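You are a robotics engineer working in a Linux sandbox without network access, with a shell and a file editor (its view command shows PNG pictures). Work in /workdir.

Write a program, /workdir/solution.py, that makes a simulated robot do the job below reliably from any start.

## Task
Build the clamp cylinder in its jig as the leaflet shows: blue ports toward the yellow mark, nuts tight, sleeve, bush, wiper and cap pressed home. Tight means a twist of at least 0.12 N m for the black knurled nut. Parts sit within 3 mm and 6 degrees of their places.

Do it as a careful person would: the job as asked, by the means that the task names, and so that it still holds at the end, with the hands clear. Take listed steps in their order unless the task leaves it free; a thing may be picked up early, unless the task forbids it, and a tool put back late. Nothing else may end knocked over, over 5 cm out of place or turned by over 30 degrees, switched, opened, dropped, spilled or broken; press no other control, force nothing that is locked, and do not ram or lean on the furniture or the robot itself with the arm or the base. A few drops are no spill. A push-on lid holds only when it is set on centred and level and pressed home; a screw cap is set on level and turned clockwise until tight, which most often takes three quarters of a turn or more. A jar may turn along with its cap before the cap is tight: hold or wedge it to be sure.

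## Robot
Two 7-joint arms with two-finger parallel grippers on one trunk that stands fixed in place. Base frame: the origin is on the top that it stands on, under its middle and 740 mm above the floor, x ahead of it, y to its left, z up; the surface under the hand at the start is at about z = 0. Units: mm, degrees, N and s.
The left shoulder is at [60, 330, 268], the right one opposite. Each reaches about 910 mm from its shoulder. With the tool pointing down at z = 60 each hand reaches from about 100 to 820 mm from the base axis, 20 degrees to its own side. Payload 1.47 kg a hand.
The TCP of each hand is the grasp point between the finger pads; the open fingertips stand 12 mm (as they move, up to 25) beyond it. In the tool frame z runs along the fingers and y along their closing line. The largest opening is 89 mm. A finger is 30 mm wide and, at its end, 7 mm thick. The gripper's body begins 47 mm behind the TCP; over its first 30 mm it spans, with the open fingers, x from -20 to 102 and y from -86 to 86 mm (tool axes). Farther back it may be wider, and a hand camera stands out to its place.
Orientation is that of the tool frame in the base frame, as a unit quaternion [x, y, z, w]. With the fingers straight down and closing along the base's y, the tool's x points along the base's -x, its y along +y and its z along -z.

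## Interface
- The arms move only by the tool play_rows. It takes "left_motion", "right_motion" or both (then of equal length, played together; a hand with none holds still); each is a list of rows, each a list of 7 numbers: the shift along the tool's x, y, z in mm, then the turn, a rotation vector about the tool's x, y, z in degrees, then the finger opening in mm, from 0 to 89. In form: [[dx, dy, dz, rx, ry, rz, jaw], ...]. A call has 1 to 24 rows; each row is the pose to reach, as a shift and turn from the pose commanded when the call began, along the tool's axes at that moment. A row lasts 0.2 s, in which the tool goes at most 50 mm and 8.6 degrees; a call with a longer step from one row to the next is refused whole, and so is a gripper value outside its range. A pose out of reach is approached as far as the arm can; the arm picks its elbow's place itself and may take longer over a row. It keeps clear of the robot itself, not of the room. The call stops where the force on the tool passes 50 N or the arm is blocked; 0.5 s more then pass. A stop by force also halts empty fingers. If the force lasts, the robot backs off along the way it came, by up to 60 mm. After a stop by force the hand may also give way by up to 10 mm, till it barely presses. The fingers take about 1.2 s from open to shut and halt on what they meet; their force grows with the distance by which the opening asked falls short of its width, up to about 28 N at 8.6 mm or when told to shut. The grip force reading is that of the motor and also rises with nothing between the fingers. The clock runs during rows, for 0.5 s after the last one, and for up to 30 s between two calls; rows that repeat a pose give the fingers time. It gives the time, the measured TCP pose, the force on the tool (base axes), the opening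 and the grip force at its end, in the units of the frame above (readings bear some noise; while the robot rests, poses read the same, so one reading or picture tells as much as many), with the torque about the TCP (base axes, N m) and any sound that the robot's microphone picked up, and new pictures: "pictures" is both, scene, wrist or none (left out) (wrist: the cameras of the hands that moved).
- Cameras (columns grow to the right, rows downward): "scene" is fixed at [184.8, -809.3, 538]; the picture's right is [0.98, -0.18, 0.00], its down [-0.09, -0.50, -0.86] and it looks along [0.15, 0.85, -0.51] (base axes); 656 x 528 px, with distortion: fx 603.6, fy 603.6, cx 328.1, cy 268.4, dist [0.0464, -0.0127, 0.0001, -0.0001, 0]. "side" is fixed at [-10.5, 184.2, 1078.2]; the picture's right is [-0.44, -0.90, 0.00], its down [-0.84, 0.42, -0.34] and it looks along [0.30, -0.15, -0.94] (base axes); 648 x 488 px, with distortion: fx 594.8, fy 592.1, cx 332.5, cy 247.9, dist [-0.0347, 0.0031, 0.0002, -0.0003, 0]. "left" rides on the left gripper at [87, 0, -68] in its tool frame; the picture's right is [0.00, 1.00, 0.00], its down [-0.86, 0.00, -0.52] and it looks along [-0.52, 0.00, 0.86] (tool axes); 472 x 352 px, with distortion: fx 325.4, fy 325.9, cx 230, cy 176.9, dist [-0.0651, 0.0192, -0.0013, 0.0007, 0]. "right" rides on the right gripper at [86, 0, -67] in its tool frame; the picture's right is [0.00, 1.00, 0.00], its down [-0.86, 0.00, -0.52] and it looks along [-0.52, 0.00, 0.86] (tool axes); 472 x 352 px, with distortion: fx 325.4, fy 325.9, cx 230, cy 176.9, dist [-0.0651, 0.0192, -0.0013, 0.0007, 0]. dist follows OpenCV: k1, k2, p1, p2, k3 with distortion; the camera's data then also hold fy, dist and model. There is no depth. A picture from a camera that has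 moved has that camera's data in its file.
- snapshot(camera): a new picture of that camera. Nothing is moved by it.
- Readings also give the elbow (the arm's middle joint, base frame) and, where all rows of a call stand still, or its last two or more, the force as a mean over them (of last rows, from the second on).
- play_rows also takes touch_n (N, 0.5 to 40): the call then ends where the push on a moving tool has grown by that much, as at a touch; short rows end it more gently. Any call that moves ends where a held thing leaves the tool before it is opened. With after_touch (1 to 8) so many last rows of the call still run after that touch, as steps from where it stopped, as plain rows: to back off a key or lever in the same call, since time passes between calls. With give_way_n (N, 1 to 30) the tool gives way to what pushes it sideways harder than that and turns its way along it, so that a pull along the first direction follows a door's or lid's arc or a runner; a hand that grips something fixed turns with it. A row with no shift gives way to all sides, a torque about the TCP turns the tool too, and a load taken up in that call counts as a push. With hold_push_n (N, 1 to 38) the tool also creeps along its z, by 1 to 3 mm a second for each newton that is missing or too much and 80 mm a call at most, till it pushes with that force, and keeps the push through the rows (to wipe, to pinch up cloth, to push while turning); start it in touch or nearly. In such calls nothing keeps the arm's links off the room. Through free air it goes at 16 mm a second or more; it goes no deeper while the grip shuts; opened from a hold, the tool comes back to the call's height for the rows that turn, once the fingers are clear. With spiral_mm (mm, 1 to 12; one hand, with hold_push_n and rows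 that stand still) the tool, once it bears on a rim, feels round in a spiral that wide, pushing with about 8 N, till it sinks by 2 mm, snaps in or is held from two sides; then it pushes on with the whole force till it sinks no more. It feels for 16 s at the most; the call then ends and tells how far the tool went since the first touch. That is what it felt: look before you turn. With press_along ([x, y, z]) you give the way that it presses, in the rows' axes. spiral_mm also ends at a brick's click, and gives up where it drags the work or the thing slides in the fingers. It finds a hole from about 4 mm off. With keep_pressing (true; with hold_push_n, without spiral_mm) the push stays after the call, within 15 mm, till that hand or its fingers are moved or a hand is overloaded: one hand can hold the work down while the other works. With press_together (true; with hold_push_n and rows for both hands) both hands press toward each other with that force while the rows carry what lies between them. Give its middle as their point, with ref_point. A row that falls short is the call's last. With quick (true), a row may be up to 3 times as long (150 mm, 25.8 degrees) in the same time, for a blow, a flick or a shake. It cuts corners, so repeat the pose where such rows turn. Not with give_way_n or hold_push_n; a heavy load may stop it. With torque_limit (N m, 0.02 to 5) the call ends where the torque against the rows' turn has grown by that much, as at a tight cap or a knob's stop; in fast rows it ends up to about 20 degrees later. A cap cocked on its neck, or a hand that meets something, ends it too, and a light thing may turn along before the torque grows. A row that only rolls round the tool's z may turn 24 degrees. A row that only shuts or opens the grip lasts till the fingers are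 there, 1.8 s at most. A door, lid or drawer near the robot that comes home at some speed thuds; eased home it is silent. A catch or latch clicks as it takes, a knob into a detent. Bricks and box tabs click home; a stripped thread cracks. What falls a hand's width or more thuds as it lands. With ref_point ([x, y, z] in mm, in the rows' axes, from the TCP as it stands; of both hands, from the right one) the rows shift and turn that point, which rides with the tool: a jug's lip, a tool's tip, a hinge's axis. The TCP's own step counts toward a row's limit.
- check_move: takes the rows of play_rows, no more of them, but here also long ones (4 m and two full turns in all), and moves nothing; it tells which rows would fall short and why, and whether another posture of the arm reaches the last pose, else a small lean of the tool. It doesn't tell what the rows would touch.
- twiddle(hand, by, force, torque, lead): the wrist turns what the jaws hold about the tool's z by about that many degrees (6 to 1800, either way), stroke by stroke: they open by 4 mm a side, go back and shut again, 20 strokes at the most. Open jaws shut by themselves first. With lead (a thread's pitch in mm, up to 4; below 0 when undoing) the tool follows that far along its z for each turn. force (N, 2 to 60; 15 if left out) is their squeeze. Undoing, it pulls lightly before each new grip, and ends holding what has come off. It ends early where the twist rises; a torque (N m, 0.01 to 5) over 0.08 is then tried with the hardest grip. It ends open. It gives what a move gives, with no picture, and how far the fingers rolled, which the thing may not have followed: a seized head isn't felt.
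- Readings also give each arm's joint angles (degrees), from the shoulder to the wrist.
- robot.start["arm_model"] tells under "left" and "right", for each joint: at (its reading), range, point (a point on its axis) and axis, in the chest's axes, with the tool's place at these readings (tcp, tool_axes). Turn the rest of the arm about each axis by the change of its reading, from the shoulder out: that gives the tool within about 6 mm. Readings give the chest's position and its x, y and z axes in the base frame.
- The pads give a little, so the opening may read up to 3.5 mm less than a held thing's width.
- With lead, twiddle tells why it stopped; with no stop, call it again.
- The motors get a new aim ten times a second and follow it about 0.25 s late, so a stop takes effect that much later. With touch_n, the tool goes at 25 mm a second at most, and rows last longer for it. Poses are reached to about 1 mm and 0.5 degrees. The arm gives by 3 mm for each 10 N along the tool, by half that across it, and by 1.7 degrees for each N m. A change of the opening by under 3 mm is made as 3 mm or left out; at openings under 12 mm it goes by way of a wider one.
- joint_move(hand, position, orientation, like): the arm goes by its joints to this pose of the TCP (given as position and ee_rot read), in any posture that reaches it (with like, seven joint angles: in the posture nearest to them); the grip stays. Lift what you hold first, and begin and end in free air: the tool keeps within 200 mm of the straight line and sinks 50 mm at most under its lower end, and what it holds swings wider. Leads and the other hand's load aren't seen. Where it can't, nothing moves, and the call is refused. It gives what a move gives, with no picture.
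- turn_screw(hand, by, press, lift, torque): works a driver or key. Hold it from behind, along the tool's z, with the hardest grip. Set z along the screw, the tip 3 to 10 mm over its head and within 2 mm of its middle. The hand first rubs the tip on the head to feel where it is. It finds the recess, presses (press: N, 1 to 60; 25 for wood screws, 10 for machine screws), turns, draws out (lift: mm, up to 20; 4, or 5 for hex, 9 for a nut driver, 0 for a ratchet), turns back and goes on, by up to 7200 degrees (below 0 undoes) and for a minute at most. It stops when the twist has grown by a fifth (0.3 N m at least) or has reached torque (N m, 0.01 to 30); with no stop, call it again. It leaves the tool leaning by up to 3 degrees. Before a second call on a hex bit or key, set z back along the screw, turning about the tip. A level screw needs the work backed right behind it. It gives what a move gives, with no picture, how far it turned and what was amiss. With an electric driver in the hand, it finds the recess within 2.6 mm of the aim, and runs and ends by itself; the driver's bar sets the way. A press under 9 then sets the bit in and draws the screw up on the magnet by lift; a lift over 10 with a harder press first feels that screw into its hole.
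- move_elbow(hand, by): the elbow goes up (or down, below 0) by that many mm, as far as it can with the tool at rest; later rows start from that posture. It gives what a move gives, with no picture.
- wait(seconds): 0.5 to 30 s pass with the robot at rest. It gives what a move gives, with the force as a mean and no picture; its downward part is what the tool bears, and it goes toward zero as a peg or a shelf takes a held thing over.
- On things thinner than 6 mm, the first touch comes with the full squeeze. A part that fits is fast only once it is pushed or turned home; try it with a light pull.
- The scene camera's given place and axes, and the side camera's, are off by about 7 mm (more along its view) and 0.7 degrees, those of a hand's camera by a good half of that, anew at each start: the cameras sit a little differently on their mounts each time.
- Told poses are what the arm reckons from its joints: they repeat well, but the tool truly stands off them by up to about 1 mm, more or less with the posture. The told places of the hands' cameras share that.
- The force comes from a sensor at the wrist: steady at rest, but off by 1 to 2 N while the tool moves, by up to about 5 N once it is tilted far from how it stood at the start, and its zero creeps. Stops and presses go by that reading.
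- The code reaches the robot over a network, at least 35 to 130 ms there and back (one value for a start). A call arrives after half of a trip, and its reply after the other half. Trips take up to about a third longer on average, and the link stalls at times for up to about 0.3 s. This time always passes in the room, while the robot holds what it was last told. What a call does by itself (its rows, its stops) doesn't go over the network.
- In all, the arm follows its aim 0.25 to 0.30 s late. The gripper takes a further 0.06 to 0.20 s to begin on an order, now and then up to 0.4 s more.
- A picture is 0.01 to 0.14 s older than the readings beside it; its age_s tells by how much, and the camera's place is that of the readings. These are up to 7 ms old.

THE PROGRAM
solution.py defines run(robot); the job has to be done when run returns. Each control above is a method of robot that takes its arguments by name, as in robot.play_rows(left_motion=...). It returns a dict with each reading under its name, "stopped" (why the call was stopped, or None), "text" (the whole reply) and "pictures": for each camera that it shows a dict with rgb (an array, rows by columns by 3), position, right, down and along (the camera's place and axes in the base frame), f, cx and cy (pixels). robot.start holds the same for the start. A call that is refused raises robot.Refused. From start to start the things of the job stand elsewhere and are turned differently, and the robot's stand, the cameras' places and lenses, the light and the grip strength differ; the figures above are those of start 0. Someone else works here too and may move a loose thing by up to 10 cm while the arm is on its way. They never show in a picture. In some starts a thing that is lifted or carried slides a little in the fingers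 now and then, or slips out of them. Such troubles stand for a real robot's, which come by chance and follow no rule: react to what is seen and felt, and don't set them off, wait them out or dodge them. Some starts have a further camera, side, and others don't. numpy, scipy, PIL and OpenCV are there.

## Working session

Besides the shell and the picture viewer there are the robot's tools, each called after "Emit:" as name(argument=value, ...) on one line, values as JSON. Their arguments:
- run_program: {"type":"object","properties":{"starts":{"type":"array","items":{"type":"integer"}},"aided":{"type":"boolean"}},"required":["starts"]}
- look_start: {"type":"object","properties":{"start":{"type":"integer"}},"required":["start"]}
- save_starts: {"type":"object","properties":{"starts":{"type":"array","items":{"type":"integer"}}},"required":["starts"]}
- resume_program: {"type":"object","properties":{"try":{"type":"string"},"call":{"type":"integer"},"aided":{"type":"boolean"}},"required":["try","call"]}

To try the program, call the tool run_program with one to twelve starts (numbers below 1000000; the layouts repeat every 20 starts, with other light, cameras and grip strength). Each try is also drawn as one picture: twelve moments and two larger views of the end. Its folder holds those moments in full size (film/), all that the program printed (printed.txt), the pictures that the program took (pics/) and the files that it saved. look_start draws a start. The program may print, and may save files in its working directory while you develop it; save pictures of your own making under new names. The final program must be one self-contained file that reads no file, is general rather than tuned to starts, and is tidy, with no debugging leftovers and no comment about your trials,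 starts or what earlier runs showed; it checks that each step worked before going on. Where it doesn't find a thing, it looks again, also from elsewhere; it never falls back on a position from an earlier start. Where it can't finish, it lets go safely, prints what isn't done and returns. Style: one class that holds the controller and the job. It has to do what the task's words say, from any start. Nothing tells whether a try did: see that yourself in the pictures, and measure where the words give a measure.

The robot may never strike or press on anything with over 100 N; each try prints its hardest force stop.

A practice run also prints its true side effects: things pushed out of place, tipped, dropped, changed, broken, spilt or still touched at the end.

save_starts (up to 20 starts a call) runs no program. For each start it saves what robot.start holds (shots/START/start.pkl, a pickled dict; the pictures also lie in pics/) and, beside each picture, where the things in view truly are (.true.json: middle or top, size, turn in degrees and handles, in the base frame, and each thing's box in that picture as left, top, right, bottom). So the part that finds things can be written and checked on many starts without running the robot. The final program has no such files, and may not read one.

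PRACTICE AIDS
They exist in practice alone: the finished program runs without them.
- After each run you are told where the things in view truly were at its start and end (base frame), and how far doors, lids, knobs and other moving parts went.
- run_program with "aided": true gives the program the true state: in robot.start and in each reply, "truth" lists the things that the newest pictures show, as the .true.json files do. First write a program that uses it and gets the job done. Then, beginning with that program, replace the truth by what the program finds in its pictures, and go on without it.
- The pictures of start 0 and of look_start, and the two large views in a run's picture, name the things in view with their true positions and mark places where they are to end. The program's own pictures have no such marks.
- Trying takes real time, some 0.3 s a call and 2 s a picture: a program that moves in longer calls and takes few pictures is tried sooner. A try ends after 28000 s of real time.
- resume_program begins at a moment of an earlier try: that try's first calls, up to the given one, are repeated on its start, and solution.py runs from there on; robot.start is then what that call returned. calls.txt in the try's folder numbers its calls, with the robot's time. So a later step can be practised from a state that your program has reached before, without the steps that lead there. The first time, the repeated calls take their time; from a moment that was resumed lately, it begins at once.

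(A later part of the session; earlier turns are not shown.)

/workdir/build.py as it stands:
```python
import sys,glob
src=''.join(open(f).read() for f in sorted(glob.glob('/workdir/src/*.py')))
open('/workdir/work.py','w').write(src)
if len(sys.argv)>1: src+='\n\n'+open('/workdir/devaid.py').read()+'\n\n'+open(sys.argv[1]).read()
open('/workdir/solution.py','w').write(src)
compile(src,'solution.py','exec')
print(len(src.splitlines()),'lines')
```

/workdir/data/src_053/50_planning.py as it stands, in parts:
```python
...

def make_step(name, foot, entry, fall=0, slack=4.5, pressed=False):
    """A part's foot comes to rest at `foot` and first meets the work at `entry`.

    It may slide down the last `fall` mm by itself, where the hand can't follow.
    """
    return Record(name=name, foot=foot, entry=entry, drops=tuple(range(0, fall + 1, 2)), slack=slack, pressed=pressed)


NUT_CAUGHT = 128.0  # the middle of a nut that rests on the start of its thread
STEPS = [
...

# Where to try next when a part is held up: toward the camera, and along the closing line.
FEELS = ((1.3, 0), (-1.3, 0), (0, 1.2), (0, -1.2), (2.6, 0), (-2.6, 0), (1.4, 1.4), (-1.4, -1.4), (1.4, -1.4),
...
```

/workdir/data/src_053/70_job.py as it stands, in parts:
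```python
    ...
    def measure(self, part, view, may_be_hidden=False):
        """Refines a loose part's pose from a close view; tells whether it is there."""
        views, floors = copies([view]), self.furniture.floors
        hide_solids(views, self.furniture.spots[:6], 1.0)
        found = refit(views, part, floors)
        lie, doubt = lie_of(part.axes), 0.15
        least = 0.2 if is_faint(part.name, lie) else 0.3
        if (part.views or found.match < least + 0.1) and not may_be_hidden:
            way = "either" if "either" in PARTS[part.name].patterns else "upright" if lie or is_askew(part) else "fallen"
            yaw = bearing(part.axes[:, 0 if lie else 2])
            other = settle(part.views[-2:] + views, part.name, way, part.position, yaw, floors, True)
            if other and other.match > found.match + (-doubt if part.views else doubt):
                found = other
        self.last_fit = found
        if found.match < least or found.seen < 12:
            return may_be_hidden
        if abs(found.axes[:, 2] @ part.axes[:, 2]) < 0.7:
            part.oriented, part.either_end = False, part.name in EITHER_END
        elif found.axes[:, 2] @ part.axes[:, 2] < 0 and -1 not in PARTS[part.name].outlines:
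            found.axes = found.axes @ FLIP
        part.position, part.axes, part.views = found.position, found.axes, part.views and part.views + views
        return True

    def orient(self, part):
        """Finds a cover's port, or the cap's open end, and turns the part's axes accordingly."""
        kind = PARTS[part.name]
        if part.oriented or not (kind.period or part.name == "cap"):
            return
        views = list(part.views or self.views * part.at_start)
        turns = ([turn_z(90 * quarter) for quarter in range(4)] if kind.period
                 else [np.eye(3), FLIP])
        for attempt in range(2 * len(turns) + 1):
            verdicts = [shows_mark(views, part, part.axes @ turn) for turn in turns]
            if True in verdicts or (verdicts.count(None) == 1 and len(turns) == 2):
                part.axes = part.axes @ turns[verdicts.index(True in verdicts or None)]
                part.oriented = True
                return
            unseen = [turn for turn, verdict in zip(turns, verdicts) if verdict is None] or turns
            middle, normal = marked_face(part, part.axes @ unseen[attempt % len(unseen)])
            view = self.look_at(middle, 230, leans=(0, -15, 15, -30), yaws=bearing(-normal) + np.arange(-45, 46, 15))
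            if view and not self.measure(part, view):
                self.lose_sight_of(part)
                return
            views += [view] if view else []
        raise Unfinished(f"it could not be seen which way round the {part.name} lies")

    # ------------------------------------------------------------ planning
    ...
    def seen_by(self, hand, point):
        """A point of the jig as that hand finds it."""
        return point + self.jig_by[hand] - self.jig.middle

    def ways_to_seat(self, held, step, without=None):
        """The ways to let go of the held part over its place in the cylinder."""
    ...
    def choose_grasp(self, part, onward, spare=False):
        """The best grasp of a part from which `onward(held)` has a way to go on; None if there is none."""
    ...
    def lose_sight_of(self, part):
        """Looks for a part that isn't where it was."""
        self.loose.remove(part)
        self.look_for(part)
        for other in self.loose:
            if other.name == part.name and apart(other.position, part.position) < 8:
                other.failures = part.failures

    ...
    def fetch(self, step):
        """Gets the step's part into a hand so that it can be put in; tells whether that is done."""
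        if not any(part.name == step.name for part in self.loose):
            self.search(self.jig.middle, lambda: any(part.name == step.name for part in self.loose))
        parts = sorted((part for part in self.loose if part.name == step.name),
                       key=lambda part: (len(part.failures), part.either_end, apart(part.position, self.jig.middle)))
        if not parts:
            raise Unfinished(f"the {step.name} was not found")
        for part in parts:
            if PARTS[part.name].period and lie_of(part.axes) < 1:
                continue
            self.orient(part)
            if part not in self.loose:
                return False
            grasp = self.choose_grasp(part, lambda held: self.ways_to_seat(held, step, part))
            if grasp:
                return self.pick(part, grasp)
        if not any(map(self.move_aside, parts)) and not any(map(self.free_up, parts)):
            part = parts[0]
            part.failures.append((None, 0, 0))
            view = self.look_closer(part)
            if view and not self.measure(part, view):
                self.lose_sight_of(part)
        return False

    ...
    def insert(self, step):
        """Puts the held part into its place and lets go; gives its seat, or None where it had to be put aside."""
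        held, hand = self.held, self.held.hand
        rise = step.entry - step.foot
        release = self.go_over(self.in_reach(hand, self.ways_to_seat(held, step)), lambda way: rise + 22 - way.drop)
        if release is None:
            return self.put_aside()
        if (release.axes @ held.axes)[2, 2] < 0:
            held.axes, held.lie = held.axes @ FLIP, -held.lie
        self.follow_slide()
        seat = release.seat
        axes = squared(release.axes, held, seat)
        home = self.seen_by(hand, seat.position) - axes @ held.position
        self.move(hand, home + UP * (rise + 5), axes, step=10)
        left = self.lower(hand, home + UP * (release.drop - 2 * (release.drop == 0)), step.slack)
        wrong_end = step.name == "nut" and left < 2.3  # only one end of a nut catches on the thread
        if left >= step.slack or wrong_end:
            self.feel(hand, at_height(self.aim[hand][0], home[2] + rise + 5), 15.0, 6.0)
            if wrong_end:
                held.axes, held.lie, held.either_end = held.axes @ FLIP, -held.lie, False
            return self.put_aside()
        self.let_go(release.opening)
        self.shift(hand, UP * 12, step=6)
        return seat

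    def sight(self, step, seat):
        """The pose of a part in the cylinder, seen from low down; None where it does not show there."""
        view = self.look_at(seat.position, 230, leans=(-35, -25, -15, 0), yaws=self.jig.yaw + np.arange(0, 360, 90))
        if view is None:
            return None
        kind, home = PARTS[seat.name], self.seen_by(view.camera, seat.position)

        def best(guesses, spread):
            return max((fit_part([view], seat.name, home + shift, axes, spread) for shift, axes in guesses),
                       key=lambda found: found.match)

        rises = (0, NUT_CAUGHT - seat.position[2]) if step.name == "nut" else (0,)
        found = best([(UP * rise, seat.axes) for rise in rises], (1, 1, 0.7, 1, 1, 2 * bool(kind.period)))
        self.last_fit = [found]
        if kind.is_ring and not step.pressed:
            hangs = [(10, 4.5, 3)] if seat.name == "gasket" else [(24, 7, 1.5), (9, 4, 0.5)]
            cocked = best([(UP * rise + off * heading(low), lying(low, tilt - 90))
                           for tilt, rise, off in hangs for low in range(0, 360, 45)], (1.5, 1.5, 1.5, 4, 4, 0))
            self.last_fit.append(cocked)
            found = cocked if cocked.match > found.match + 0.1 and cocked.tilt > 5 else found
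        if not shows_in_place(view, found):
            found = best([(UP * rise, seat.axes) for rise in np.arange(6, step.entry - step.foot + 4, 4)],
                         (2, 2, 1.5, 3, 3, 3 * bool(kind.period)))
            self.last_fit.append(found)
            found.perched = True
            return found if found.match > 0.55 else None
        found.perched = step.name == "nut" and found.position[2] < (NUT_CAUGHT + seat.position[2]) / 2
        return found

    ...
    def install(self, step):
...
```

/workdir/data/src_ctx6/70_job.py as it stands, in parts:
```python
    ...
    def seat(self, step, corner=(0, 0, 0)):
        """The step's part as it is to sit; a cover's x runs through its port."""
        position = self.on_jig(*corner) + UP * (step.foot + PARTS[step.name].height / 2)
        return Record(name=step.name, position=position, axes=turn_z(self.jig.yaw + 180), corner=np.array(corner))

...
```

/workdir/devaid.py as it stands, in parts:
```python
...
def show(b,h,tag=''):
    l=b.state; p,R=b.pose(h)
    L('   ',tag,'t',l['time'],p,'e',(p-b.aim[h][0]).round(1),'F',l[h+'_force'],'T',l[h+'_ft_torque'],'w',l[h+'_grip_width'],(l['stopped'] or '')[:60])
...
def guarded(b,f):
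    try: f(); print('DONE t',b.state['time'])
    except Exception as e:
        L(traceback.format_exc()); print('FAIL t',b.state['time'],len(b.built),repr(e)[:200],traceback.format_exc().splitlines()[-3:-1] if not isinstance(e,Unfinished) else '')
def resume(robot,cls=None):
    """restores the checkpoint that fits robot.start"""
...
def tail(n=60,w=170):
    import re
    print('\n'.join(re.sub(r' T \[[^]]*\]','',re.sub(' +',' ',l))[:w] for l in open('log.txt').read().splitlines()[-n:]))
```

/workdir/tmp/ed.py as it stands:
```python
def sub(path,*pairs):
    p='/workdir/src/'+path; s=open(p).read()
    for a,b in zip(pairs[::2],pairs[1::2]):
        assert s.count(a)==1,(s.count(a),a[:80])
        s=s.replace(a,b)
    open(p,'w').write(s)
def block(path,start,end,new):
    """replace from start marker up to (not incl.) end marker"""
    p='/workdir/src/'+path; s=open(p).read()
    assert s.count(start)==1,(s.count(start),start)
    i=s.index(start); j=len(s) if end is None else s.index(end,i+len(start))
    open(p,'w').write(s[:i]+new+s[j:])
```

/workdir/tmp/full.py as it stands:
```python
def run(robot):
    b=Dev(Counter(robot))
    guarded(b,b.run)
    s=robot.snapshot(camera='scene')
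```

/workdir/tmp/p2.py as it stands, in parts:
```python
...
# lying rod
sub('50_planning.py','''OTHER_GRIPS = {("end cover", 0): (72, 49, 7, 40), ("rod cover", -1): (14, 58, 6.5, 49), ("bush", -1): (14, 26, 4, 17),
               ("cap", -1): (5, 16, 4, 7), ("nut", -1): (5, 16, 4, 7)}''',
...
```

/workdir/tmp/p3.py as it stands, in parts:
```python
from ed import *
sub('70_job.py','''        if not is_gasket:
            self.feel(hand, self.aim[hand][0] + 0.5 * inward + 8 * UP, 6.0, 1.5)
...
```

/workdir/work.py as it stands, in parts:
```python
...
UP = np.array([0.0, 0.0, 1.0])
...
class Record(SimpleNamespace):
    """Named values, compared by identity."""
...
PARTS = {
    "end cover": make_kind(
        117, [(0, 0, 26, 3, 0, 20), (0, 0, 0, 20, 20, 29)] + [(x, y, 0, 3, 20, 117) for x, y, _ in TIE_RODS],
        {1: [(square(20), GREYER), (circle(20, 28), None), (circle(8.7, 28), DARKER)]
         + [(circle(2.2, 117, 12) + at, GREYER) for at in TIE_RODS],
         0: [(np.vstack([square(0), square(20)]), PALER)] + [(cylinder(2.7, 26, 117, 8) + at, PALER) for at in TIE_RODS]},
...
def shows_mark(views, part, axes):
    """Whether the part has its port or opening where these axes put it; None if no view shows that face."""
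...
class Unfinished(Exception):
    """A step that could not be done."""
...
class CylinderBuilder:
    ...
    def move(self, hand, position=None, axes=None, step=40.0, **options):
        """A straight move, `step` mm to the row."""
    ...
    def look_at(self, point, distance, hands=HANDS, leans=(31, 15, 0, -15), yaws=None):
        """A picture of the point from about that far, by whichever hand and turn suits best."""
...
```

View /workdir/tmp/a.png

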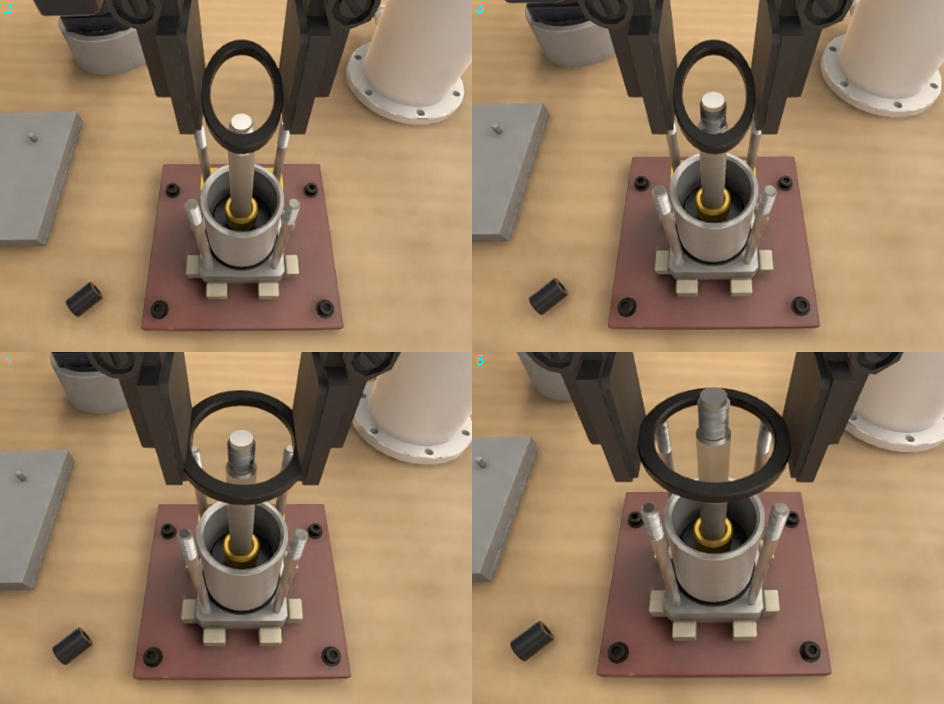

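```bash
cd /workdir && cd tmp && cat > p4.py <<'EOF'
from ed import *
sub('70_job.py','''        self.move(hand, home + UP * (rise + 5), axes, step=10)
''','''        self.move(hand, home + UP * (rise + 5), axes, step=10)
        if step.name == "gasket" and step.entry == ROD_TOP:  # it springs round as it passes over the rod
            self.play_opening(hand, 42)
''',
'''        if part.oriented or not (kind.period or part.name == "cap"):
            return
''','''        if part.oriented or not (kind.period or part.name == "cap"):
            return True
''',
'''"""Finds a cover's port, or the cap's open end, and turns the part's axes accordingly."""''',
'''"""Turns a part's axes toward a cover's port, or the cap's open end; tells whether that was found."""''',
'''        for attempt in range(2 * len(turns) + 1):
''','''        for attempt in range(len(turns) + 2):
''',
'''            if True in verdicts or (verdicts.count(None) == 1 and len(turns) == 2):
''','''            if True in verdicts or (verdicts.count(None) == 1 and (attempt or len(turns) == 2)):
''',
'''                part.oriented = True
                return
''','''                part.oriented = True
                break
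''',
'''                self.lose_sight_of(part)
                return
            views += [view] if view else []
        raise Unfinished(f"it could not be seen which way round the {part.name} lies")
''','''                self.lose_sight_of(part)
                break
            views += [view] if view else []
        return part.oriented
''',
'''            self.orient(part)
            if part not in self.loose:
                return False
            grasp = self.choose_grasp(part, lambda held: self.ways_to_seat(held, step, part))
''','''            grasp = self.orient(part) and self.choose_grasp(part, lambda held: self.ways_to_seat(held, step, part))
            if part not in self.loose:
                return False
''',
'least = 0.2 if is_faint','least = 0.13 if is_faint',
'''        view = self.look_at(seat.position, 230, leans=(-35, -25, -15, 0), yaws=self.jig.yaw + np.arange(0, 360, 90))
        if view is None:
            return None
        kind, home = PARTS[seat.name], self.seen_by(view.camera, seat.position)
''','''        kind, leans = PARTS[seat.name], (-35, -25, -15, 0)
        view = (kind.period and self.look_at(seat.position, 230, leans=leans, yaws=self.jig.yaw + np.arange(-45, 46, 15))
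                or self.look_at(seat.position, 230, leans=leans, yaws=self.jig.yaw + np.arange(0, 360, 90)))
        if view is None:
            return None
        home = self.seen_by(view.camera, seat.position)
''',
'''        found.perched = step.name == "nut" and found.position[2] < (NUT_CAUGHT + seat.position[2]) / 2
''','''        uncaught = step.name == "nut" and found.position[2] < (NUT_CAUGHT + seat.position[2]) / 2
        found.perched = uncaught or (kind.period and shows_mark([view], found, found.axes) is False)
''')
s=open('/workdir/src/70_job.py').read().replace('.perched','.amiss'); open('/workdir/src/70_job.py','w').write(s)
s=open('/workdir/devaid.py').read().replace('.perched','.amiss'); open('/workdir/devaid.py','w').write(s)
sub('70_job.py','self.play_opening(hand, 42)','''for opening in (31, 36, 42):
                self.grip(hand, opening)''')
block('50_planning.py','NUT_CAUGHT = 128.0','# Where to try next','''TIE_ROD_TOP, ROD_TOP = 127, 154
NUT_CAUGHT = 128.0  # the middle of a nut that rests on the start of its thread
STEPS = [
    make_step("end cover", 10, 22),
    make_step("gasket", 30, TIE_ROD_TOP, 50),
    make_step("piston rod", 27, TIE_ROD_TOP, slack=8),
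    make_step("blue seal", 44, ROD_TOP, 56),
    make_step("white ring", 50, ROD_TOP, 56),
    make_step("piston plate", 56, ROD_TOP, 56),
    make_step("sleeve", 62.5, ROD_TOP, 56, pressed=True),
    make_step("barrel", 34, ROD_TOP, 16),
    make_step("gasket", 90, ROD_TOP, 16),
    make_step("rod cover", 85, ROD_TOP),
    *[make_step("nut", 112, TIE_ROD_TOP, 2, least_fall=2, slack=8)] * 4,
    make_step("bush", 100, ROD_TOP, 30, pressed=True),
    make_step("wiper", 123, ROD_TOP, 16, pressed=True),
    make_step("cap", 141, ROD_TOP, 4, slack=6, pressed=True),
]

''')
sub('50_planning.py','def make_step(name, foot, entry, fall=0, slack=4.5, pressed=False):','def make_step(name, foot, entry, fall=0, least_fall=0, slack=4.5, pressed=False):',
'''    It may slide down the last `fall` mm by itself, where the hand can't follow.
    """
    return Record(name=name, foot=foot, entry=entry, drops=tuple(range(0, fall + 1, 2)), slack=slack, pressed=pressed)''',
'''    It may slide down the last `fall` mm by itself, where the hand can't follow,
    and counts as gone in where the hand stops less than `slack` above its goal.
    """
    drops = tuple(range(least_fall, fall + 1, 2))
    return Record(name=name, foot=foot, entry=entry, drops=drops, slack=slack, pressed=pressed)''')
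EOF
python3 p4.py && cat > e7.py <<'EOF'
class X(Dev):
    def grip(s,hand,o):
        super().grip(hand,o); show(s,hand,f'grip {o} '+str(s.state[hand+'_grasp_force']))
def run(robot):
    b=resume(robot,X)
    guarded(b,lambda:[b.install(s) for s in STEPS[8:10]]); tail(42)
EOF
cd ..; python3 build.py tmp/e7.py
```

```text
2319 lines
```

Emit:
resume_program(try="053_start41", call=381, aided=true)

```text
start 41: the program ran to its end; ended at 654 s after 65 calls; force stops 0; side effects: none; picture: runs/055_start41/film.png
truly, at the start (base frame, mm): end cover middle [521.0, 584.0, 59.0], turned 168.0 degrees; piston rod middle [271.0, 592.0, 64.0], turned -178.0 degrees; black gasket middle [354.0, 465.0, 28.0], turned -98.0 degrees; black gasket middle [341.0, 382.0, 28.0], turned -98.0 degrees; blue piston seal middle [265.0, 478.0, 29.0], turned -98.0 degrees; white guide ring middle [252.0, 395.0, 29.0], turned -98.0 degrees; dark piston plate middle [443.0, 452.0, 29.0], turned -98.0 degrees; cylinder barrel middle [462.0, 28.0, 28.0], turned -179.0 degrees; rod cover middle [165.0, 241.0, 14.0], turned -71.0 degrees; brass cushion sleeve middle [199.0, 32.0, 7.0], turned 118.0 degrees; bronze rod bush middle [315.0, -200.0, 12.0], turned -9.0 degrees; green wiper ring middle [362.0, -77.0, 30.0], turned -88.0 degrees; red thread cap middle [405.0, 84.0, 9.0], turned 41.0 degrees; black knurled nut middle [251.0, 226.0, 8.0], turned -59.0 degrees; black knurled nut middle [281.0, 49.0, 26.0], turned 28.0 degrees; black knurled nut middle [232.0, -79.0, 7.0], turned 101.0 degrees
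truly, at the end (base frame, mm): end cover middle [350.0, 200.0, 69.0], turned -90.0 degrees; piston rod middle [350.0, 200.0, 91.0], turned 141.0 degrees; black gasket middle [350.0, 201.0, 32.0], turned -82.0 degrees; black gasket middle [351.0, 201.0, 92.0], turned -60.0 degrees; blue piston seal middle [350.0, 200.0, 47.0], turned -103.0 degrees; white guide ring middle [350.0, 200.0, 53.0], turned -158.0 degrees; dark piston plate middle [351.0, 200.0, 59.0], turned -100.0 degrees; cylinder barrel middle [350.0, 200.0, 62.0], turned -134.0 degrees; rod cover middle [350.0, 201.0, 99.0], turned -90.0 degrees; brass cushion sleeve middle [350.0, 200.0, 70.0], turned 142.0 degrees; bronze rod bush middle [315.0, -200.0, 12.0], turned -9.0 degrees; green wiper ring middle [362.0, -77.0, 30.0], turned -88.0 degrees; red thread cap middle [405.0, 84.0, 9.0], turned 41.0 degrees; black knurled nut middle [149.0, -40.0, 7.0], turned 60.0 degrees; black knurled nut middle [281.0, 49.0, 26.0], turned 28.0 degrees; black knurled nut middle [232.0, -79.0, 7.0], turned 101.0 degrees
3] F [0.3, -0.3, 0.1] w 41.4 
 grip 59 0.1 t 602.9 [350.7 202. 118.4] e [0.1 0.2 0.2] F [0.1, -0.1, -0.1] w 58.9 
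 insert -> gasket@[350.4 199.8 92. ] z[0.0, 0.0, 1.0] cpu0.2
 sits(gasket, gasket@[350.4 199.8 92. ] z[0.0, 0.0, 1.0]) t606
 grip 89.0 0.4 t 615.7 [350.5 105.7 192.7] e [ 0.2 -0.5 -0.1] F [0.1, 0.3, 0.3] w 88.9 
 look 2 left gasket[-0.4, 0.2, 32.0]t0 gasket[-2.4, 1.2, 92.0]t0
 SIGHT gasket v 2 m0.56 t0 [-2.5 0.4 0.3] | m0.41 t6 [-1.6 -3. 4.9] true [-2.4 1.2 0. ] 0 -> (0, 0)
 sits -> True cpu0.3
install(rod cover) t616
CP rod cover call 412 t 615.7
 fetch(rod cover) t616
 orient(rod cover@[164. 241.7 13.7] z[0.0, -0.0, 1.0]) t616
 look 3 left gasket[-0.4, 0.2, 32.0]t0 gasket[-2.4, 1.2, 92.0]t0
 measure True rod cover@[163.9 240.4 14. ] z[-0.0, -0.0, 1.0] m0.93 n146 err [-1.1 -0.6 0. ]
 orient -> True cpu0.1
 choose_grasp(rod cover@[163.9 240.4 14. ] z[-0.0, -0.0, 1.0], fn) t620
 choose_grasp -> grasp(left yaw109 lean-30 aside0 d6.5 o70 c1.8) cpu0.5
 pick(rod cover@[163.9 240.4 14. ] z[-0.0, -0.0, 1.0], grasp(left yaw109 lean-30 aside0 d6.5 o70 c1.8)) t620
 look 4 left gasket[-0.4, 0.2, 32.0]t0 gasket[-2.4, 1.2, 92.0]t0
 measure True rod cover@[165.5 240.8 14.4] z[0.0, -0.0, 1.0] m0.96 n198 err [ 0.5 -0.2 0.4]
 look 5 left gasket[-0.4, 0.2, 32.0]t0 gasket[-2.4, 1.2, 92.0]t0
 measure True rod cover@[165.1 240. 14.2] z[0.0, -0.0, 1.0] m0.95 n280 err [ 0.1 -1. 0.2]
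 grip 70 0.1 t 630.6 [167.9 234. 73.1] e [-0. 0.3 0.2] F [-0.1, 0.3, 0.3] w 69.9 
 feel->True to [167.5 232.8 32.7] t 633.6 [167.4 232.8 32.6] e [-0.1 -0. -0.1] F [0.2, 0.4, 0.2] w 69.9 
 grip 49 23.6 t 635.0 [167.5 232.7 32.7] e [-0. -0.1 -0. ] F [-0.2, 0.2, 0.4] w 58.1 
 look 6 left gasket[-0.4, 0.2, 32.0]t0 gasket[-2.4, 1.2, 92.0]t0
 pick -> True cpu0.3
 fetch -> True cpu1.0
 insert(rod cover) t637
 look 7 left gasket[-0.4, 0.2, 32.0]t0 gasket[-2.4, 1.2, 92.0]t0 rod cov[-0.4, 2.2, 189.0]t0
 SLIDE rod cover w 58.1 58.1 [0. 0. 0.] [0. 0. 0.]
 feel->False to [350.1 192. 115. ] t 647.2 [350.1 191.7 117.6] e [-0.1 0.1 1.1] F [0.5, -1.6, -0.2] w 58.1 
 grip 66 0.1 t 648.2 [349.6 192.7 116.7] e [-0.6 1.1 0.2] F [0.0, 0.3, 0.2] w 65.7 
 insert -> rod cover@[350.4 199.8 98.5] z[0.0, 0.0, 1.0] cpu0.1
 sits(rod cover, rod cover@[350.4 199.8 98.5] z[0.0, 0.0, 1.0]) t650
 grip 89.0 0.0 t 654.3 [283.6 133.6 199. ] e [-0.6 -0.1 -0.3] F [-0.1, 0.5, 0.3] w 88.5 
 look 8 left rod cov[-0.4, 1.2, 99.0]t0
 SIGHT rod cover v 8 m0.70 t0 [-0.9 0.4 0.2] true [-0.4 1.2 0.5] 0 -> (False, 0)
 sits -> True cpu0.2
```

```bash
cd /workdir && sed '/CP rod cover/,$d' runs/055_start41/log.txt | sed -E 's/ T \[[^]]*\]//; s/^ +//; s/ +/ /g' | grep -E "grip|feel|LOST|HEARD|SLIDE" | cut -c1-160
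```

```text
grip 64 0.1 t 579.2 [ 499.9 -158.9 67.9] e [-0.4 -0.4 0.2] F [0.1, 0.1, 0.2] w 63.8 
feel->False to [ 499.6 -158.7 19.2] t 583.6 [ 500. -158.6 20.1] e [ 0.5 -0. 0.6] F [-1.2, 0.2, 2.6] w 63.8 
grip 26 4.6 t 585.9 [ 501.7 -159.1 25.1] e [ 1.7 -0.5 2.3] F [0.8, -1.1, 4.6] w 28.1 
SLIDE gasket w 28.1 28.1 [0. 0. 0.] [0. 0. 0.]
grip 31 0.0 t 595.5 [350.8 201.9 183.1] e [ 0.2 0.1 -0.1] F [0.2, -0.4, -0.3] w 30.8 
grip 36 0.2 t 596.4 [350.8 201.8 183.1] e [ 0.2 0. -0.1] F [0.2, -0.2, -0.3] w 35.7 
grip 42 0.1 t 597.8 [350.8 201.9 183. ] e [ 0.2 0.1 -0.2] F [0.3, -0.2, -0.4] w 41.4 
feel->True to [350.6 201.8 118.2] t 601.8 [350.7 202. 118.5] e [0.1 0.2 0.3] F [0.3, -0.3, 0.1] w 41.4 
grip 59 0.1 t 602.9 [350.7 202. 118.4] e [0.1 0.2 0.2] F [0.1, -0.1, -0.1] w 58.9 
grip 89.0 0.4 t 615.7 [350.5 105.7 192.7] e [ 0.2 -0.5 -0.1] F [0.1, 0.3, 0.3] w 88.9 
```

```bash
cd /workdir/tmp && cat > p5.py <<'EOF'
from ed import *
sub('70_job.py','''        if step.name == "gasket" and step.entry == ROD_TOP:  # it springs round as it passes over the rod
            for opening in (31, 36, 42):
                self.grip(hand, opening)
''','')
EOF
python3 p5.py; cd ..; python3 build.py tmp/full.py
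```

```text
2314 lines
```

Emit:
run_program(starts=[44,48,49,52,54,58,59], aided=true)

```text
start 44: the program ran to its end; ended at 1762 s after 925 calls; force stops 0; side effects: none; picture: runs/056_start44/film.png
truly, at the start (base frame, mm): end cover middle [551.0, -102.0, 59.0], turned 100.0 degrees; piston rod middle [352.0, 404.0, 64.0], turned -87.0 degrees; black gasket middle [297.0, 263.0, 28.0], turned -111.0 degrees; black gasket middle [268.0, 185.0, 28.0], turned -111.0 degrees; blue piston seal middle [213.0, 295.0, 29.0], turned -111.0 degrees; white guide ring middle [184.0, 216.0, 29.0], turned -111.0 degrees; dark piston plate middle [382.0, 232.0, 29.0], turned -111.0 degrees; cylinder barrel middle [532.0, 13.0, 28.0], turned 85.0 degrees; rod cover middle [438.0, -333.0, 14.0], turned 111.0 degrees; brass cushion sleeve middle [298.0, -72.0, 7.0], turned -70.0 degrees; bronze rod bush middle [460.0, -217.0, 12.0], turned -97.0 degrees; green wiper ring middle [271.0, -268.0, 30.0], turned -74.0 degrees; red thread cap middle [304.0, -217.0, 9.0], turned 25.0 degrees; black knurled nut middle [132.0, -174.0, 10.0], turned -166.0 degrees; black knurled nut middle [473.0, 38.0, 7.0], turned 14.0 degrees; black knurled nut middle [261.0, -173.0, 26.0], turned 6.0 degrees
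truly, at the end (base frame, mm): end cover middle [400.0, 0.0, 69.0], turned -90.0 degrees; piston rod middle [400.0, 0.0, 91.0], turned -110.0 degrees; black gasket middle [400.0, 0.0, 92.0], turned -99.0 degrees; black gasket middle [400.0, 0.0, 32.0], turned -99.0 degrees; blue piston seal middle [400.0, 0.0, 47.0], turned 125.0 degrees; white guide ring middle [400.0, 0.0, 53.0], turned 159.0 degrees; dark piston plate middle [400.0, 0.0, 59.0], turned -104.0 degrees; cylinder barrel middle [400.0, 0.0, 62.0], turned 115.0 degrees; rod cover middle [400.0, 0.0, 98.0], turned -90.0 degrees; brass cushion sleeve middle [400.0, 0.0, 70.0], turned -108.0 degrees; bronze rod bush middle [400.0, 0.0, 111.0], turned -63.0 degrees; green wiper ring middle [400.0, 0.0, 127.0], turned -88.0 degrees; red thread cap middle [400.0, 0.0, 150.0], turned -34.0 degrees; black knurled nut middle [378.0, -22.0, 122.0], turned -143.0 degrees; black knurled nut middle [422.0, -22.0, 122.0], turned -52.0 degrees; black knurled nut middle [422.0, 22.0, 122.0], turned -17.0 degrees
The cylinder is built.
DONE t 1762.0

start 48: the program ran to its end; ended at 1856 s after 1097 calls; force stops 0; side effects: none; picture: runs/056_start48/film.png
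truly, at the start (base frame, mm): end cover middle [471.0, 239.0, 59.0], turned 144.0 degrees; piston rod middle [220.0, 259.0, 64.0], turned 169.0 degrees; black gasket middle [249.0, 527.0, 28.0], turned -88.0 degrees; black gasket middle [252.0, 443.0, 28.0], turned -88.0 degrees; blue piston seal middle [159.0, 524.0, 29.0], turned -88.0 degrees; white guide ring middle [162.0, 440.0, 29.0], turned -88.0 degrees; dark piston plate middle [339.0, 530.0, 29.0], turned -88.0 degrees; cylinder barrel middle [202.0, 152.0, 28.0], turned -57.0 degrees; rod cover middle [478.0, -105.0, 14.0], turned 85.0 degrees; brass cushion sleeve middle [528.0, -174.0, 7.0], turned 50.0 degrees; bronze rod bush middle [435.0, 28.0, 12.0], turned 33.0 degrees; green wiper ring middle [281.0, -143.0, 30.0], turned -99.0 degrees; red thread cap middle [383.0, -72.0, 9.0], turned -172.0 degrees; black knurled nut middle [357.0, 152.0, 17.0], turned -165.0 degrees; black knurled nut middle [286.0, -29.0, 26.0], turned -80.0 degrees; black knurled nut middle [345.0, 45.0, 8.0], turned -33.0 degrees
truly, at the end (base frame, mm): end cover middle [350.0, 150.0, 69.0], turned -91.0 degrees; piston rod middle [350.0, 150.0, 91.0], turned 139.0 degrees; black gasket middle [350.0, 150.0, 92.0], turned -88.0 degrees; black gasket middle [350.0, 150.0, 32.0], turned -88.0 degrees; blue piston seal middle [350.0, 150.0, 47.0], turned -149.0 degrees; white guide ring middle [350.0, 150.0, 53.0], turned -77.0 degrees; dark piston plate middle [350.0, 150.0, 59.0], turned -108.0 degrees; cylinder barrel middle [350.0, 150.0, 62.0], turned 47.0 degrees; rod cover middle [350.0, 150.0, 98.0], turned -91.0 degrees; brass cushion sleeve middle [350.0, 150.0, 70.0], turned 126.0 degrees; bronze rod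 bush middle [350.0, 150.0, 111.0], turned 30.0 degrees; green wiper ring middle [350.0, 150.0, 127.0], turned -77.0 degrees; red thread cap middle [350.0, 150.0, 151.0], turned -156.0 degrees; black knurled nut middle [372.0, 172.0, 122.0], turned -130.0 degrees; black knurled nut middle [328.0, 172.0, 122.0], turned 55.0 degrees; black knurled nut middle [372.0, 128.0, 122.0], turned -109.0 degrees
The cylinder is built.
DONE t 1856.0

start 49: the program ran to its end; ended at 1627 s after 865 calls; force stops 0; side effects: none; picture: runs/056_start49/film.png
truly, at the start (base frame, mm): end cover middle [311.0, 322.0, 59.0], turned -113.0 degrees; piston rod middle [136.0, 540.0, 64.0], turned -166.0 degrees; black gasket middle [416.0, 531.0, 28.0], turned -102.0 degrees; black gasket middle [397.0, 449.0, 28.0], turned -102.0 degrees; blue piston seal middle [328.0, 550.0, 29.0], turned -102.0 degrees; white guide ring middle [310.0, 468.0, 29.0], turned -102.0 degrees; dark piston plate middle [503.0, 512.0, 29.0], turned -102.0 degrees; cylinder barrel middle [480.0, 236.0, 28.0], turned -56.0 degrees; rod cover middle [468.0, 24.0, 14.0], turned 5.0 degrees; brass cushion sleeve middle [290.0, 40.0, 10.0], turned 68.0 degrees; bronze rod bush middle [393.0, -203.0, 12.0], turned 15.0 degrees; green wiper ring middle [210.0, -46.0, 30.0], turned -112.0 degrees; red thread cap middle [523.0, -156.0, 9.0], turned -42.0 degrees; black knurled nut middle [484.0, 121.0, 8.0], turned -89.0 degrees; black knurled nut middle [343.0, 83.0, 18.0], turned -27.0 degrees; black knurled nut middle [170.0, 143.0, 8.0], turned 72.0 degrees
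truly, at the end (base frame, mm): end cover middle [350.0, 150.0, 69.0], turned -90.0 degrees; piston rod middle [350.0, 150.0, 91.0], turned 72.0 degrees; black gasket middle [350.0, 151.0, 92.0], turned -87.0 degrees; black gasket middle [350.0, 150.0, 32.0], turned -84.0 degrees; blue piston seal middle [350.0, 151.0, 47.0], turned -111.0 degrees; white guide ring middle [350.0, 150.0, 53.0], turned -113.0 degrees; dark piston plate middle [350.0, 151.0, 59.0], turned -110.0 degrees; cylinder barrel middle [350.0, 150.0, 62.0], turned -41.0 degrees; rod cover middle [350.0, 151.0, 98.0], turned -90.0 degrees; brass cushion sleeve middle [350.0, 150.0, 70.0], turned 180.0 degrees; bronze rod bush middle [350.0, 151.0, 111.0], turned 35.0 degrees; green wiper ring middle [350.0, 151.0, 127.0], turned -71.0 degrees; red thread cap middle [350.0, 150.0, 150.0], turned 2.0 degrees; black knurled nut middle [328.0, 128.0, 122.0], turned -98.0 degrees; black knurled nut middle [372.0, 128.0, 122.0], turned -99.0 degrees; black knurled nut middle [372.0, 172.0, 122.0], turned 5.0 degrees
The cylinder is built.
DONE t 1626.6

start 52: the program ran to its end; ended at 1886 s after 1099 calls; force stops 0; side effects: none; picture: runs/056_start52/film.png
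truly, at the start (base frame, mm): end cover middle [253.0, -153.0, 59.0], turned 19.0 degrees; piston rod middle [349.0, -71.0, 64.0], turned -113.0 degrees; black gasket middle [246.0, 173.0, 28.0], turned -67.0 degrees; black gasket middle [279.0, 95.0, 28.0], turned -67.0 degrees; blue piston seal middle [163.0, 138.0, 29.0], turned -67.0 degrees; white guide ring middle [196.0, 60.0, 29.0], turned -67.0 degrees; dark piston plate middle [329.0, 208.0, 29.0], turned -67.0 degrees; cylinder barrel middle [200.0, -408.0, 28.0], turned 99.0 degrees; rod cover middle [462.0, -374.0, 14.0], turned -114.0 degrees; brass cushion sleeve middle [232.0, -572.0, 7.0], turned 68.0 degrees; bronze rod bush middle [243.0, -227.0, 12.0], turned -144.0 degrees; green wiper ring middle [370.0, -490.0, 30.0], turned -90.0 degrees; red thread cap middle [394.0, -199.0, 19.0], turned 79.0 degrees; black knurled nut middle [480.0, -202.0, 8.0], turned 125.0 degrees; black knurled nut middle [284.0, -622.0, 8.0], turned 126.0 degrees; black knurled nut middle [379.0, -396.0, 26.0], turned 175.0 degrees
truly, at the end (base frame, mm): end cover middle [400.0, -200.0, 69.0], turned -90.0 degrees; piston rod middle [400.0, -200.0, 91.0], turned -164.0 degrees; black gasket middle [399.0, -200.0, 92.0], turned -80.0 degrees; black gasket middle [400.0, -200.0, 32.0], turned -103.0 degrees; blue piston seal middle [400.0, -200.0, 47.0], turned -72.0 degrees; white guide ring middle [400.0, -200.0, 53.0], turned -132.0 degrees; dark piston plate middle [400.0, -200.0, 59.0], turned -104.0 degrees; rod cover middle [400.0, -200.0, 98.0], turned -91.0 degrees; brass cushion sleeve middle [400.0, -200.0, 70.0], turned 129.0 degrees; bronze rod bush middle [400.0, -200.0, 111.0], turned 169.0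 degrees; red thread cap middle [400.0, -200.0, 150.0], turned 91.0 degrees; black knurled nut middle [422.0, -178.0, 122.0], turned -1.0 degrees; black knurled nut middle [378.0, -222.0, 122.0], turned -106.0 degrees; grey parts board middle [340.0, -465.0, 14.0], turned -90.0 degrees
The cylinder is built.
DONE t 1885.9

start 54: the program ran to its end; ended at 1896 s after 1038 calls; force stops 0; side effects: none; picture: runs/056_start54/film.png
truly, at the start (base frame, mm): end cover middle [209.0, 313.0, 59.0], turned -72.0 degrees; piston rod middle [435.0, 102.0, 64.0], turned -143.0 degrees; black gasket middle [295.0, 541.0, 28.0], turned -64.0 degrees; black gasket middle [331.0, 465.0, 28.0], turned -64.0 degrees; blue piston seal middle [214.0, 501.0, 29.0], turned -64.0 degrees; white guide ring middle [250.0, 426.0, 29.0], turned -64.0 degrees; dark piston plate middle [376.0, 580.0, 29.0], turned -64.0 degrees; cylinder barrel middle [157.0, 75.0, 28.0], turned -31.0 degrees; rod cover middle [403.0, -47.0, 14.0], turned -41.0 degrees; brass cushion sleeve middle [133.0, -59.0, 7.0], turned 104.0 degrees; bronze rod bush middle [157.0, 198.0, 12.0], turned -68.0 degrees; green wiper ring middle [265.0, -129.0, 30.0], turned -89.0 degrees; red thread cap middle [226.0, -110.0, 27.0], turned -167.0 degrees; black knurled nut middle [199.0, 248.0, 8.0], turned -11.0 degrees; black knurled nut middle [323.0, -112.0, 8.0], turned -70.0 degrees; black knurled nut middle [287.0, 144.0, 18.0], turned -138.0 degrees
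truly, at the end (base frame, mm): end cover middle [300.0, 150.0, 69.0], turned -91.0 degrees; piston rod middle [300.0, 150.0, 91.0], turned -100.0 degrees; black gasket middle [300.0, 150.0, 92.0], turned -98.0 degrees; black gasket middle [300.0, 150.0, 32.0], turned -97.0 degrees; blue piston seal middle [300.0, 150.0, 47.0], turned -113.0 degrees; white guide ring middle [300.0, 150.0, 53.0], turned -91.0 degrees; dark piston plate middle [300.0, 150.0, 59.0], turned -106.0 degrees; cylinder barrel middle [300.0, 150.0, 62.0], turned -15.0 degrees; rod cover middle [300.0, 150.0, 98.0], turned -91.0 degrees; brass cushion sleeve middle [300.0, 150.0, 70.0], turned 130.0 degrees; bronze rod bush middle [300.0, 150.0, 111.0], turned -16.0 degrees; green wiper ring middle [300.0, 150.0, 127.0], turned -71.0 degrees; red thread cap middle [300.0, 150.0, 150.0], turned -96.0 degrees; black knurled nut middle [278.0, 128.0, 122.0], turned 119.0 degrees; black knurled nut middle [322.0, 128.0, 122.0], turned -65.0 degrees; black knurled nut middle [278.0, 172.0, 122.0], turned 55.0 degrees
The cylinder is built.
DONE t 1896.0

start 58: the program ran to its end; ended at 1438 s after 951 calls; force stops 0; side effects: none; picture: runs/056_start58/film.png
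truly, at the start (base frame, mm): end cover middle [494.0, -141.0, 59.0], turned 142.0 degrees; piston rod middle [282.0, 247.0, 64.0], turned -6.0 degrees; black gasket middle [197.0, -28.0, 28.0], turned -21.0 degrees; black gasket middle [275.0, -58.0, 28.0], turned -21.0 degrees; blue piston seal middle [164.0, -112.0, 29.0], turned -21.0 degrees; white guide ring middle [243.0, -142.0, 29.0], turned -21.0 degrees; dark piston plate middle [229.0, 56.0, 29.0], turned -21.0 degrees; cylinder barrel middle [637.0, 156.0, 28.0], turned -98.0 degrees; rod cover middle [751.0, 195.0, 14.0], turned -52.0 degrees; brass cushion sleeve middle [574.0, -49.0, 7.0], turned 174.0 degrees; bronze rod bush middle [618.0, -42.0, 12.0], turned 95.0 degrees; green wiper ring middle [839.0, 13.0, 30.0], turned -12.0 degrees; red thread cap middle [658.0, 79.0, 9.0], turned 57.0 degrees; black knurled nut middle [609.0, 60.0, 18.0], turned -15.0 degrees; black knurled nut middle [557.0, 145.0, 7.0], turned 47.0 degrees; black knurled nut middle [798.0, 78.0, 7.0], turned 80.0 degrees
truly, at the end (base frame, mm): end cover middle [550.0, 50.0, 69.0], turned 0.0 degrees; piston rod middle [550.0, 50.0, 91.0], turned -29.0 degrees; black gasket middle [550.0, 50.0, 92.0], turned 81.0 degrees; black gasket middle [550.0, 50.0, 32.0], turned -97.0 degrees; blue piston seal middle [550.0, 50.0, 47.0], turned -73.0 degrees; white guide ring middle [550.0, 50.0, 53.0], turned 63.0 degrees; dark piston plate middle [550.0, 50.0, 59.0], turned -89.0 degrees; cylinder barrel middle [550.0, 50.0, 62.0], turned -82.0 degrees; rod cover middle [549.0, 50.0, 99.0], turned 0.0 degrees; brass cushion sleeve middle [550.0, 50.0, 70.0], turned -112.0 degrees; bronze rod bush middle [618.0, -42.0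, 12.0], turned 95.0 degrees; green wiper ring middle [839.0, 13.0, 30.0], turned -12.0 degrees; red thread cap middle [658.0, 79.0, 9.0], turned 57.0 degrees; black knurled nut middle [528.0, 72.0, 122.0], turned -113.0 degrees; black knurled nut middle [528.0, 28.0, 122.0], turned 141.0 degrees; black knurled nut middle [798.0, 78.0, 7.0], turned 80.0 degrees
Stopped: the nut could not be put in. Not done: nut, nut, bush, wiper, cap.
DONE t 1438.4

start 59: the program ran to its end; ended at 1757 s after 921 calls; force stops 0; side effects: none; picture: runs/056_start59/film.png
truly, at the start (base frame, mm): end cover middle [497.0, 321.0, 59.0], turned -67.0 degrees; piston rod middle [575.0, 609.0, 64.0], turned 109.0 degrees; black gasket middle [278.0, 583.0, 28.0], turned -80.0 degrees; black gasket middle [293.0, 500.0, 28.0], turned -80.0 degrees; blue piston seal middle [189.0, 567.0, 29.0], turned -80.0 degrees; white guide ring middle [204.0, 485.0, 29.0], turned -80.0 degrees; dark piston plate middle [367.0, 599.0, 29.0], turned -80.0 degrees; cylinder barrel middle [546.0, 178.0, 28.0], turned -153.0 degrees; rod cover middle [511.0, -9.0, 14.0], turned 114.0 degrees; brass cushion sleeve middle [386.0, 333.0, 7.0], turned 144.0 degrees; bronze rod bush middle [445.0, -128.0, 12.0], turned 62.0 degrees; green wiper ring middle [339.0, -62.0, 30.0], turned -88.0 degrees; red thread cap middle [354.0, 203.0, 18.0], turned -139.0 degrees; black knurled nut middle [398.0, -98.0, 7.0], turned 44.0 degrees; black knurled nut middle [437.0, 91.0, 8.0], turned 130.0 degrees; black knurled nut middle [508.0, -156.0, 8.0], turned 108.0 degrees
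truly, at the end (base frame, mm): end cover middle [400.0, 200.0, 69.0], turned -91.0 degrees; piston rod middle [400.0, 200.0, 91.0], turned 78.0 degrees; black gasket middle [401.0, 200.0, 92.0], turned -99.0 degrees; black gasket middle [400.0, 200.0, 32.0], turned -100.0 degrees; blue piston seal middle [400.0, 200.0, 47.0], turned -107.0 degrees; white guide ring middle [401.0, 200.0, 53.0], turned -14.0 degrees; dark piston plate middle [401.0, 200.0, 59.0], turned -106.0 degrees; cylinder barrel middle [400.0, 200.0, 62.0], turned -140.0 degrees; rod cover middle [400.0, 200.0, 98.0], turned -91.0 degrees; brass cushion sleeve middle [400.0, 200.0, 70.0], turned 137.0 degrees; bronze rod bush middle [400.0, 200.0, 111.0], turned 86.0 degrees; green wiper ring middle [400.0, 200.0, 127.0], turned -101.0 degrees; red thread cap middle [400.0, 200.0, 150.0], turned -153.0 degrees; black knurled nut middle [422.0, 222.0, 122.0], turned -135.0 degrees; black knurled nut middle [378.0, 178.0, 122.0], turned -97.0 degrees; black knurled nut middle [378.0, 222.0, 122.0], turned 56.0 degrees
The cylinder is built.
DONE t 1756.9
```

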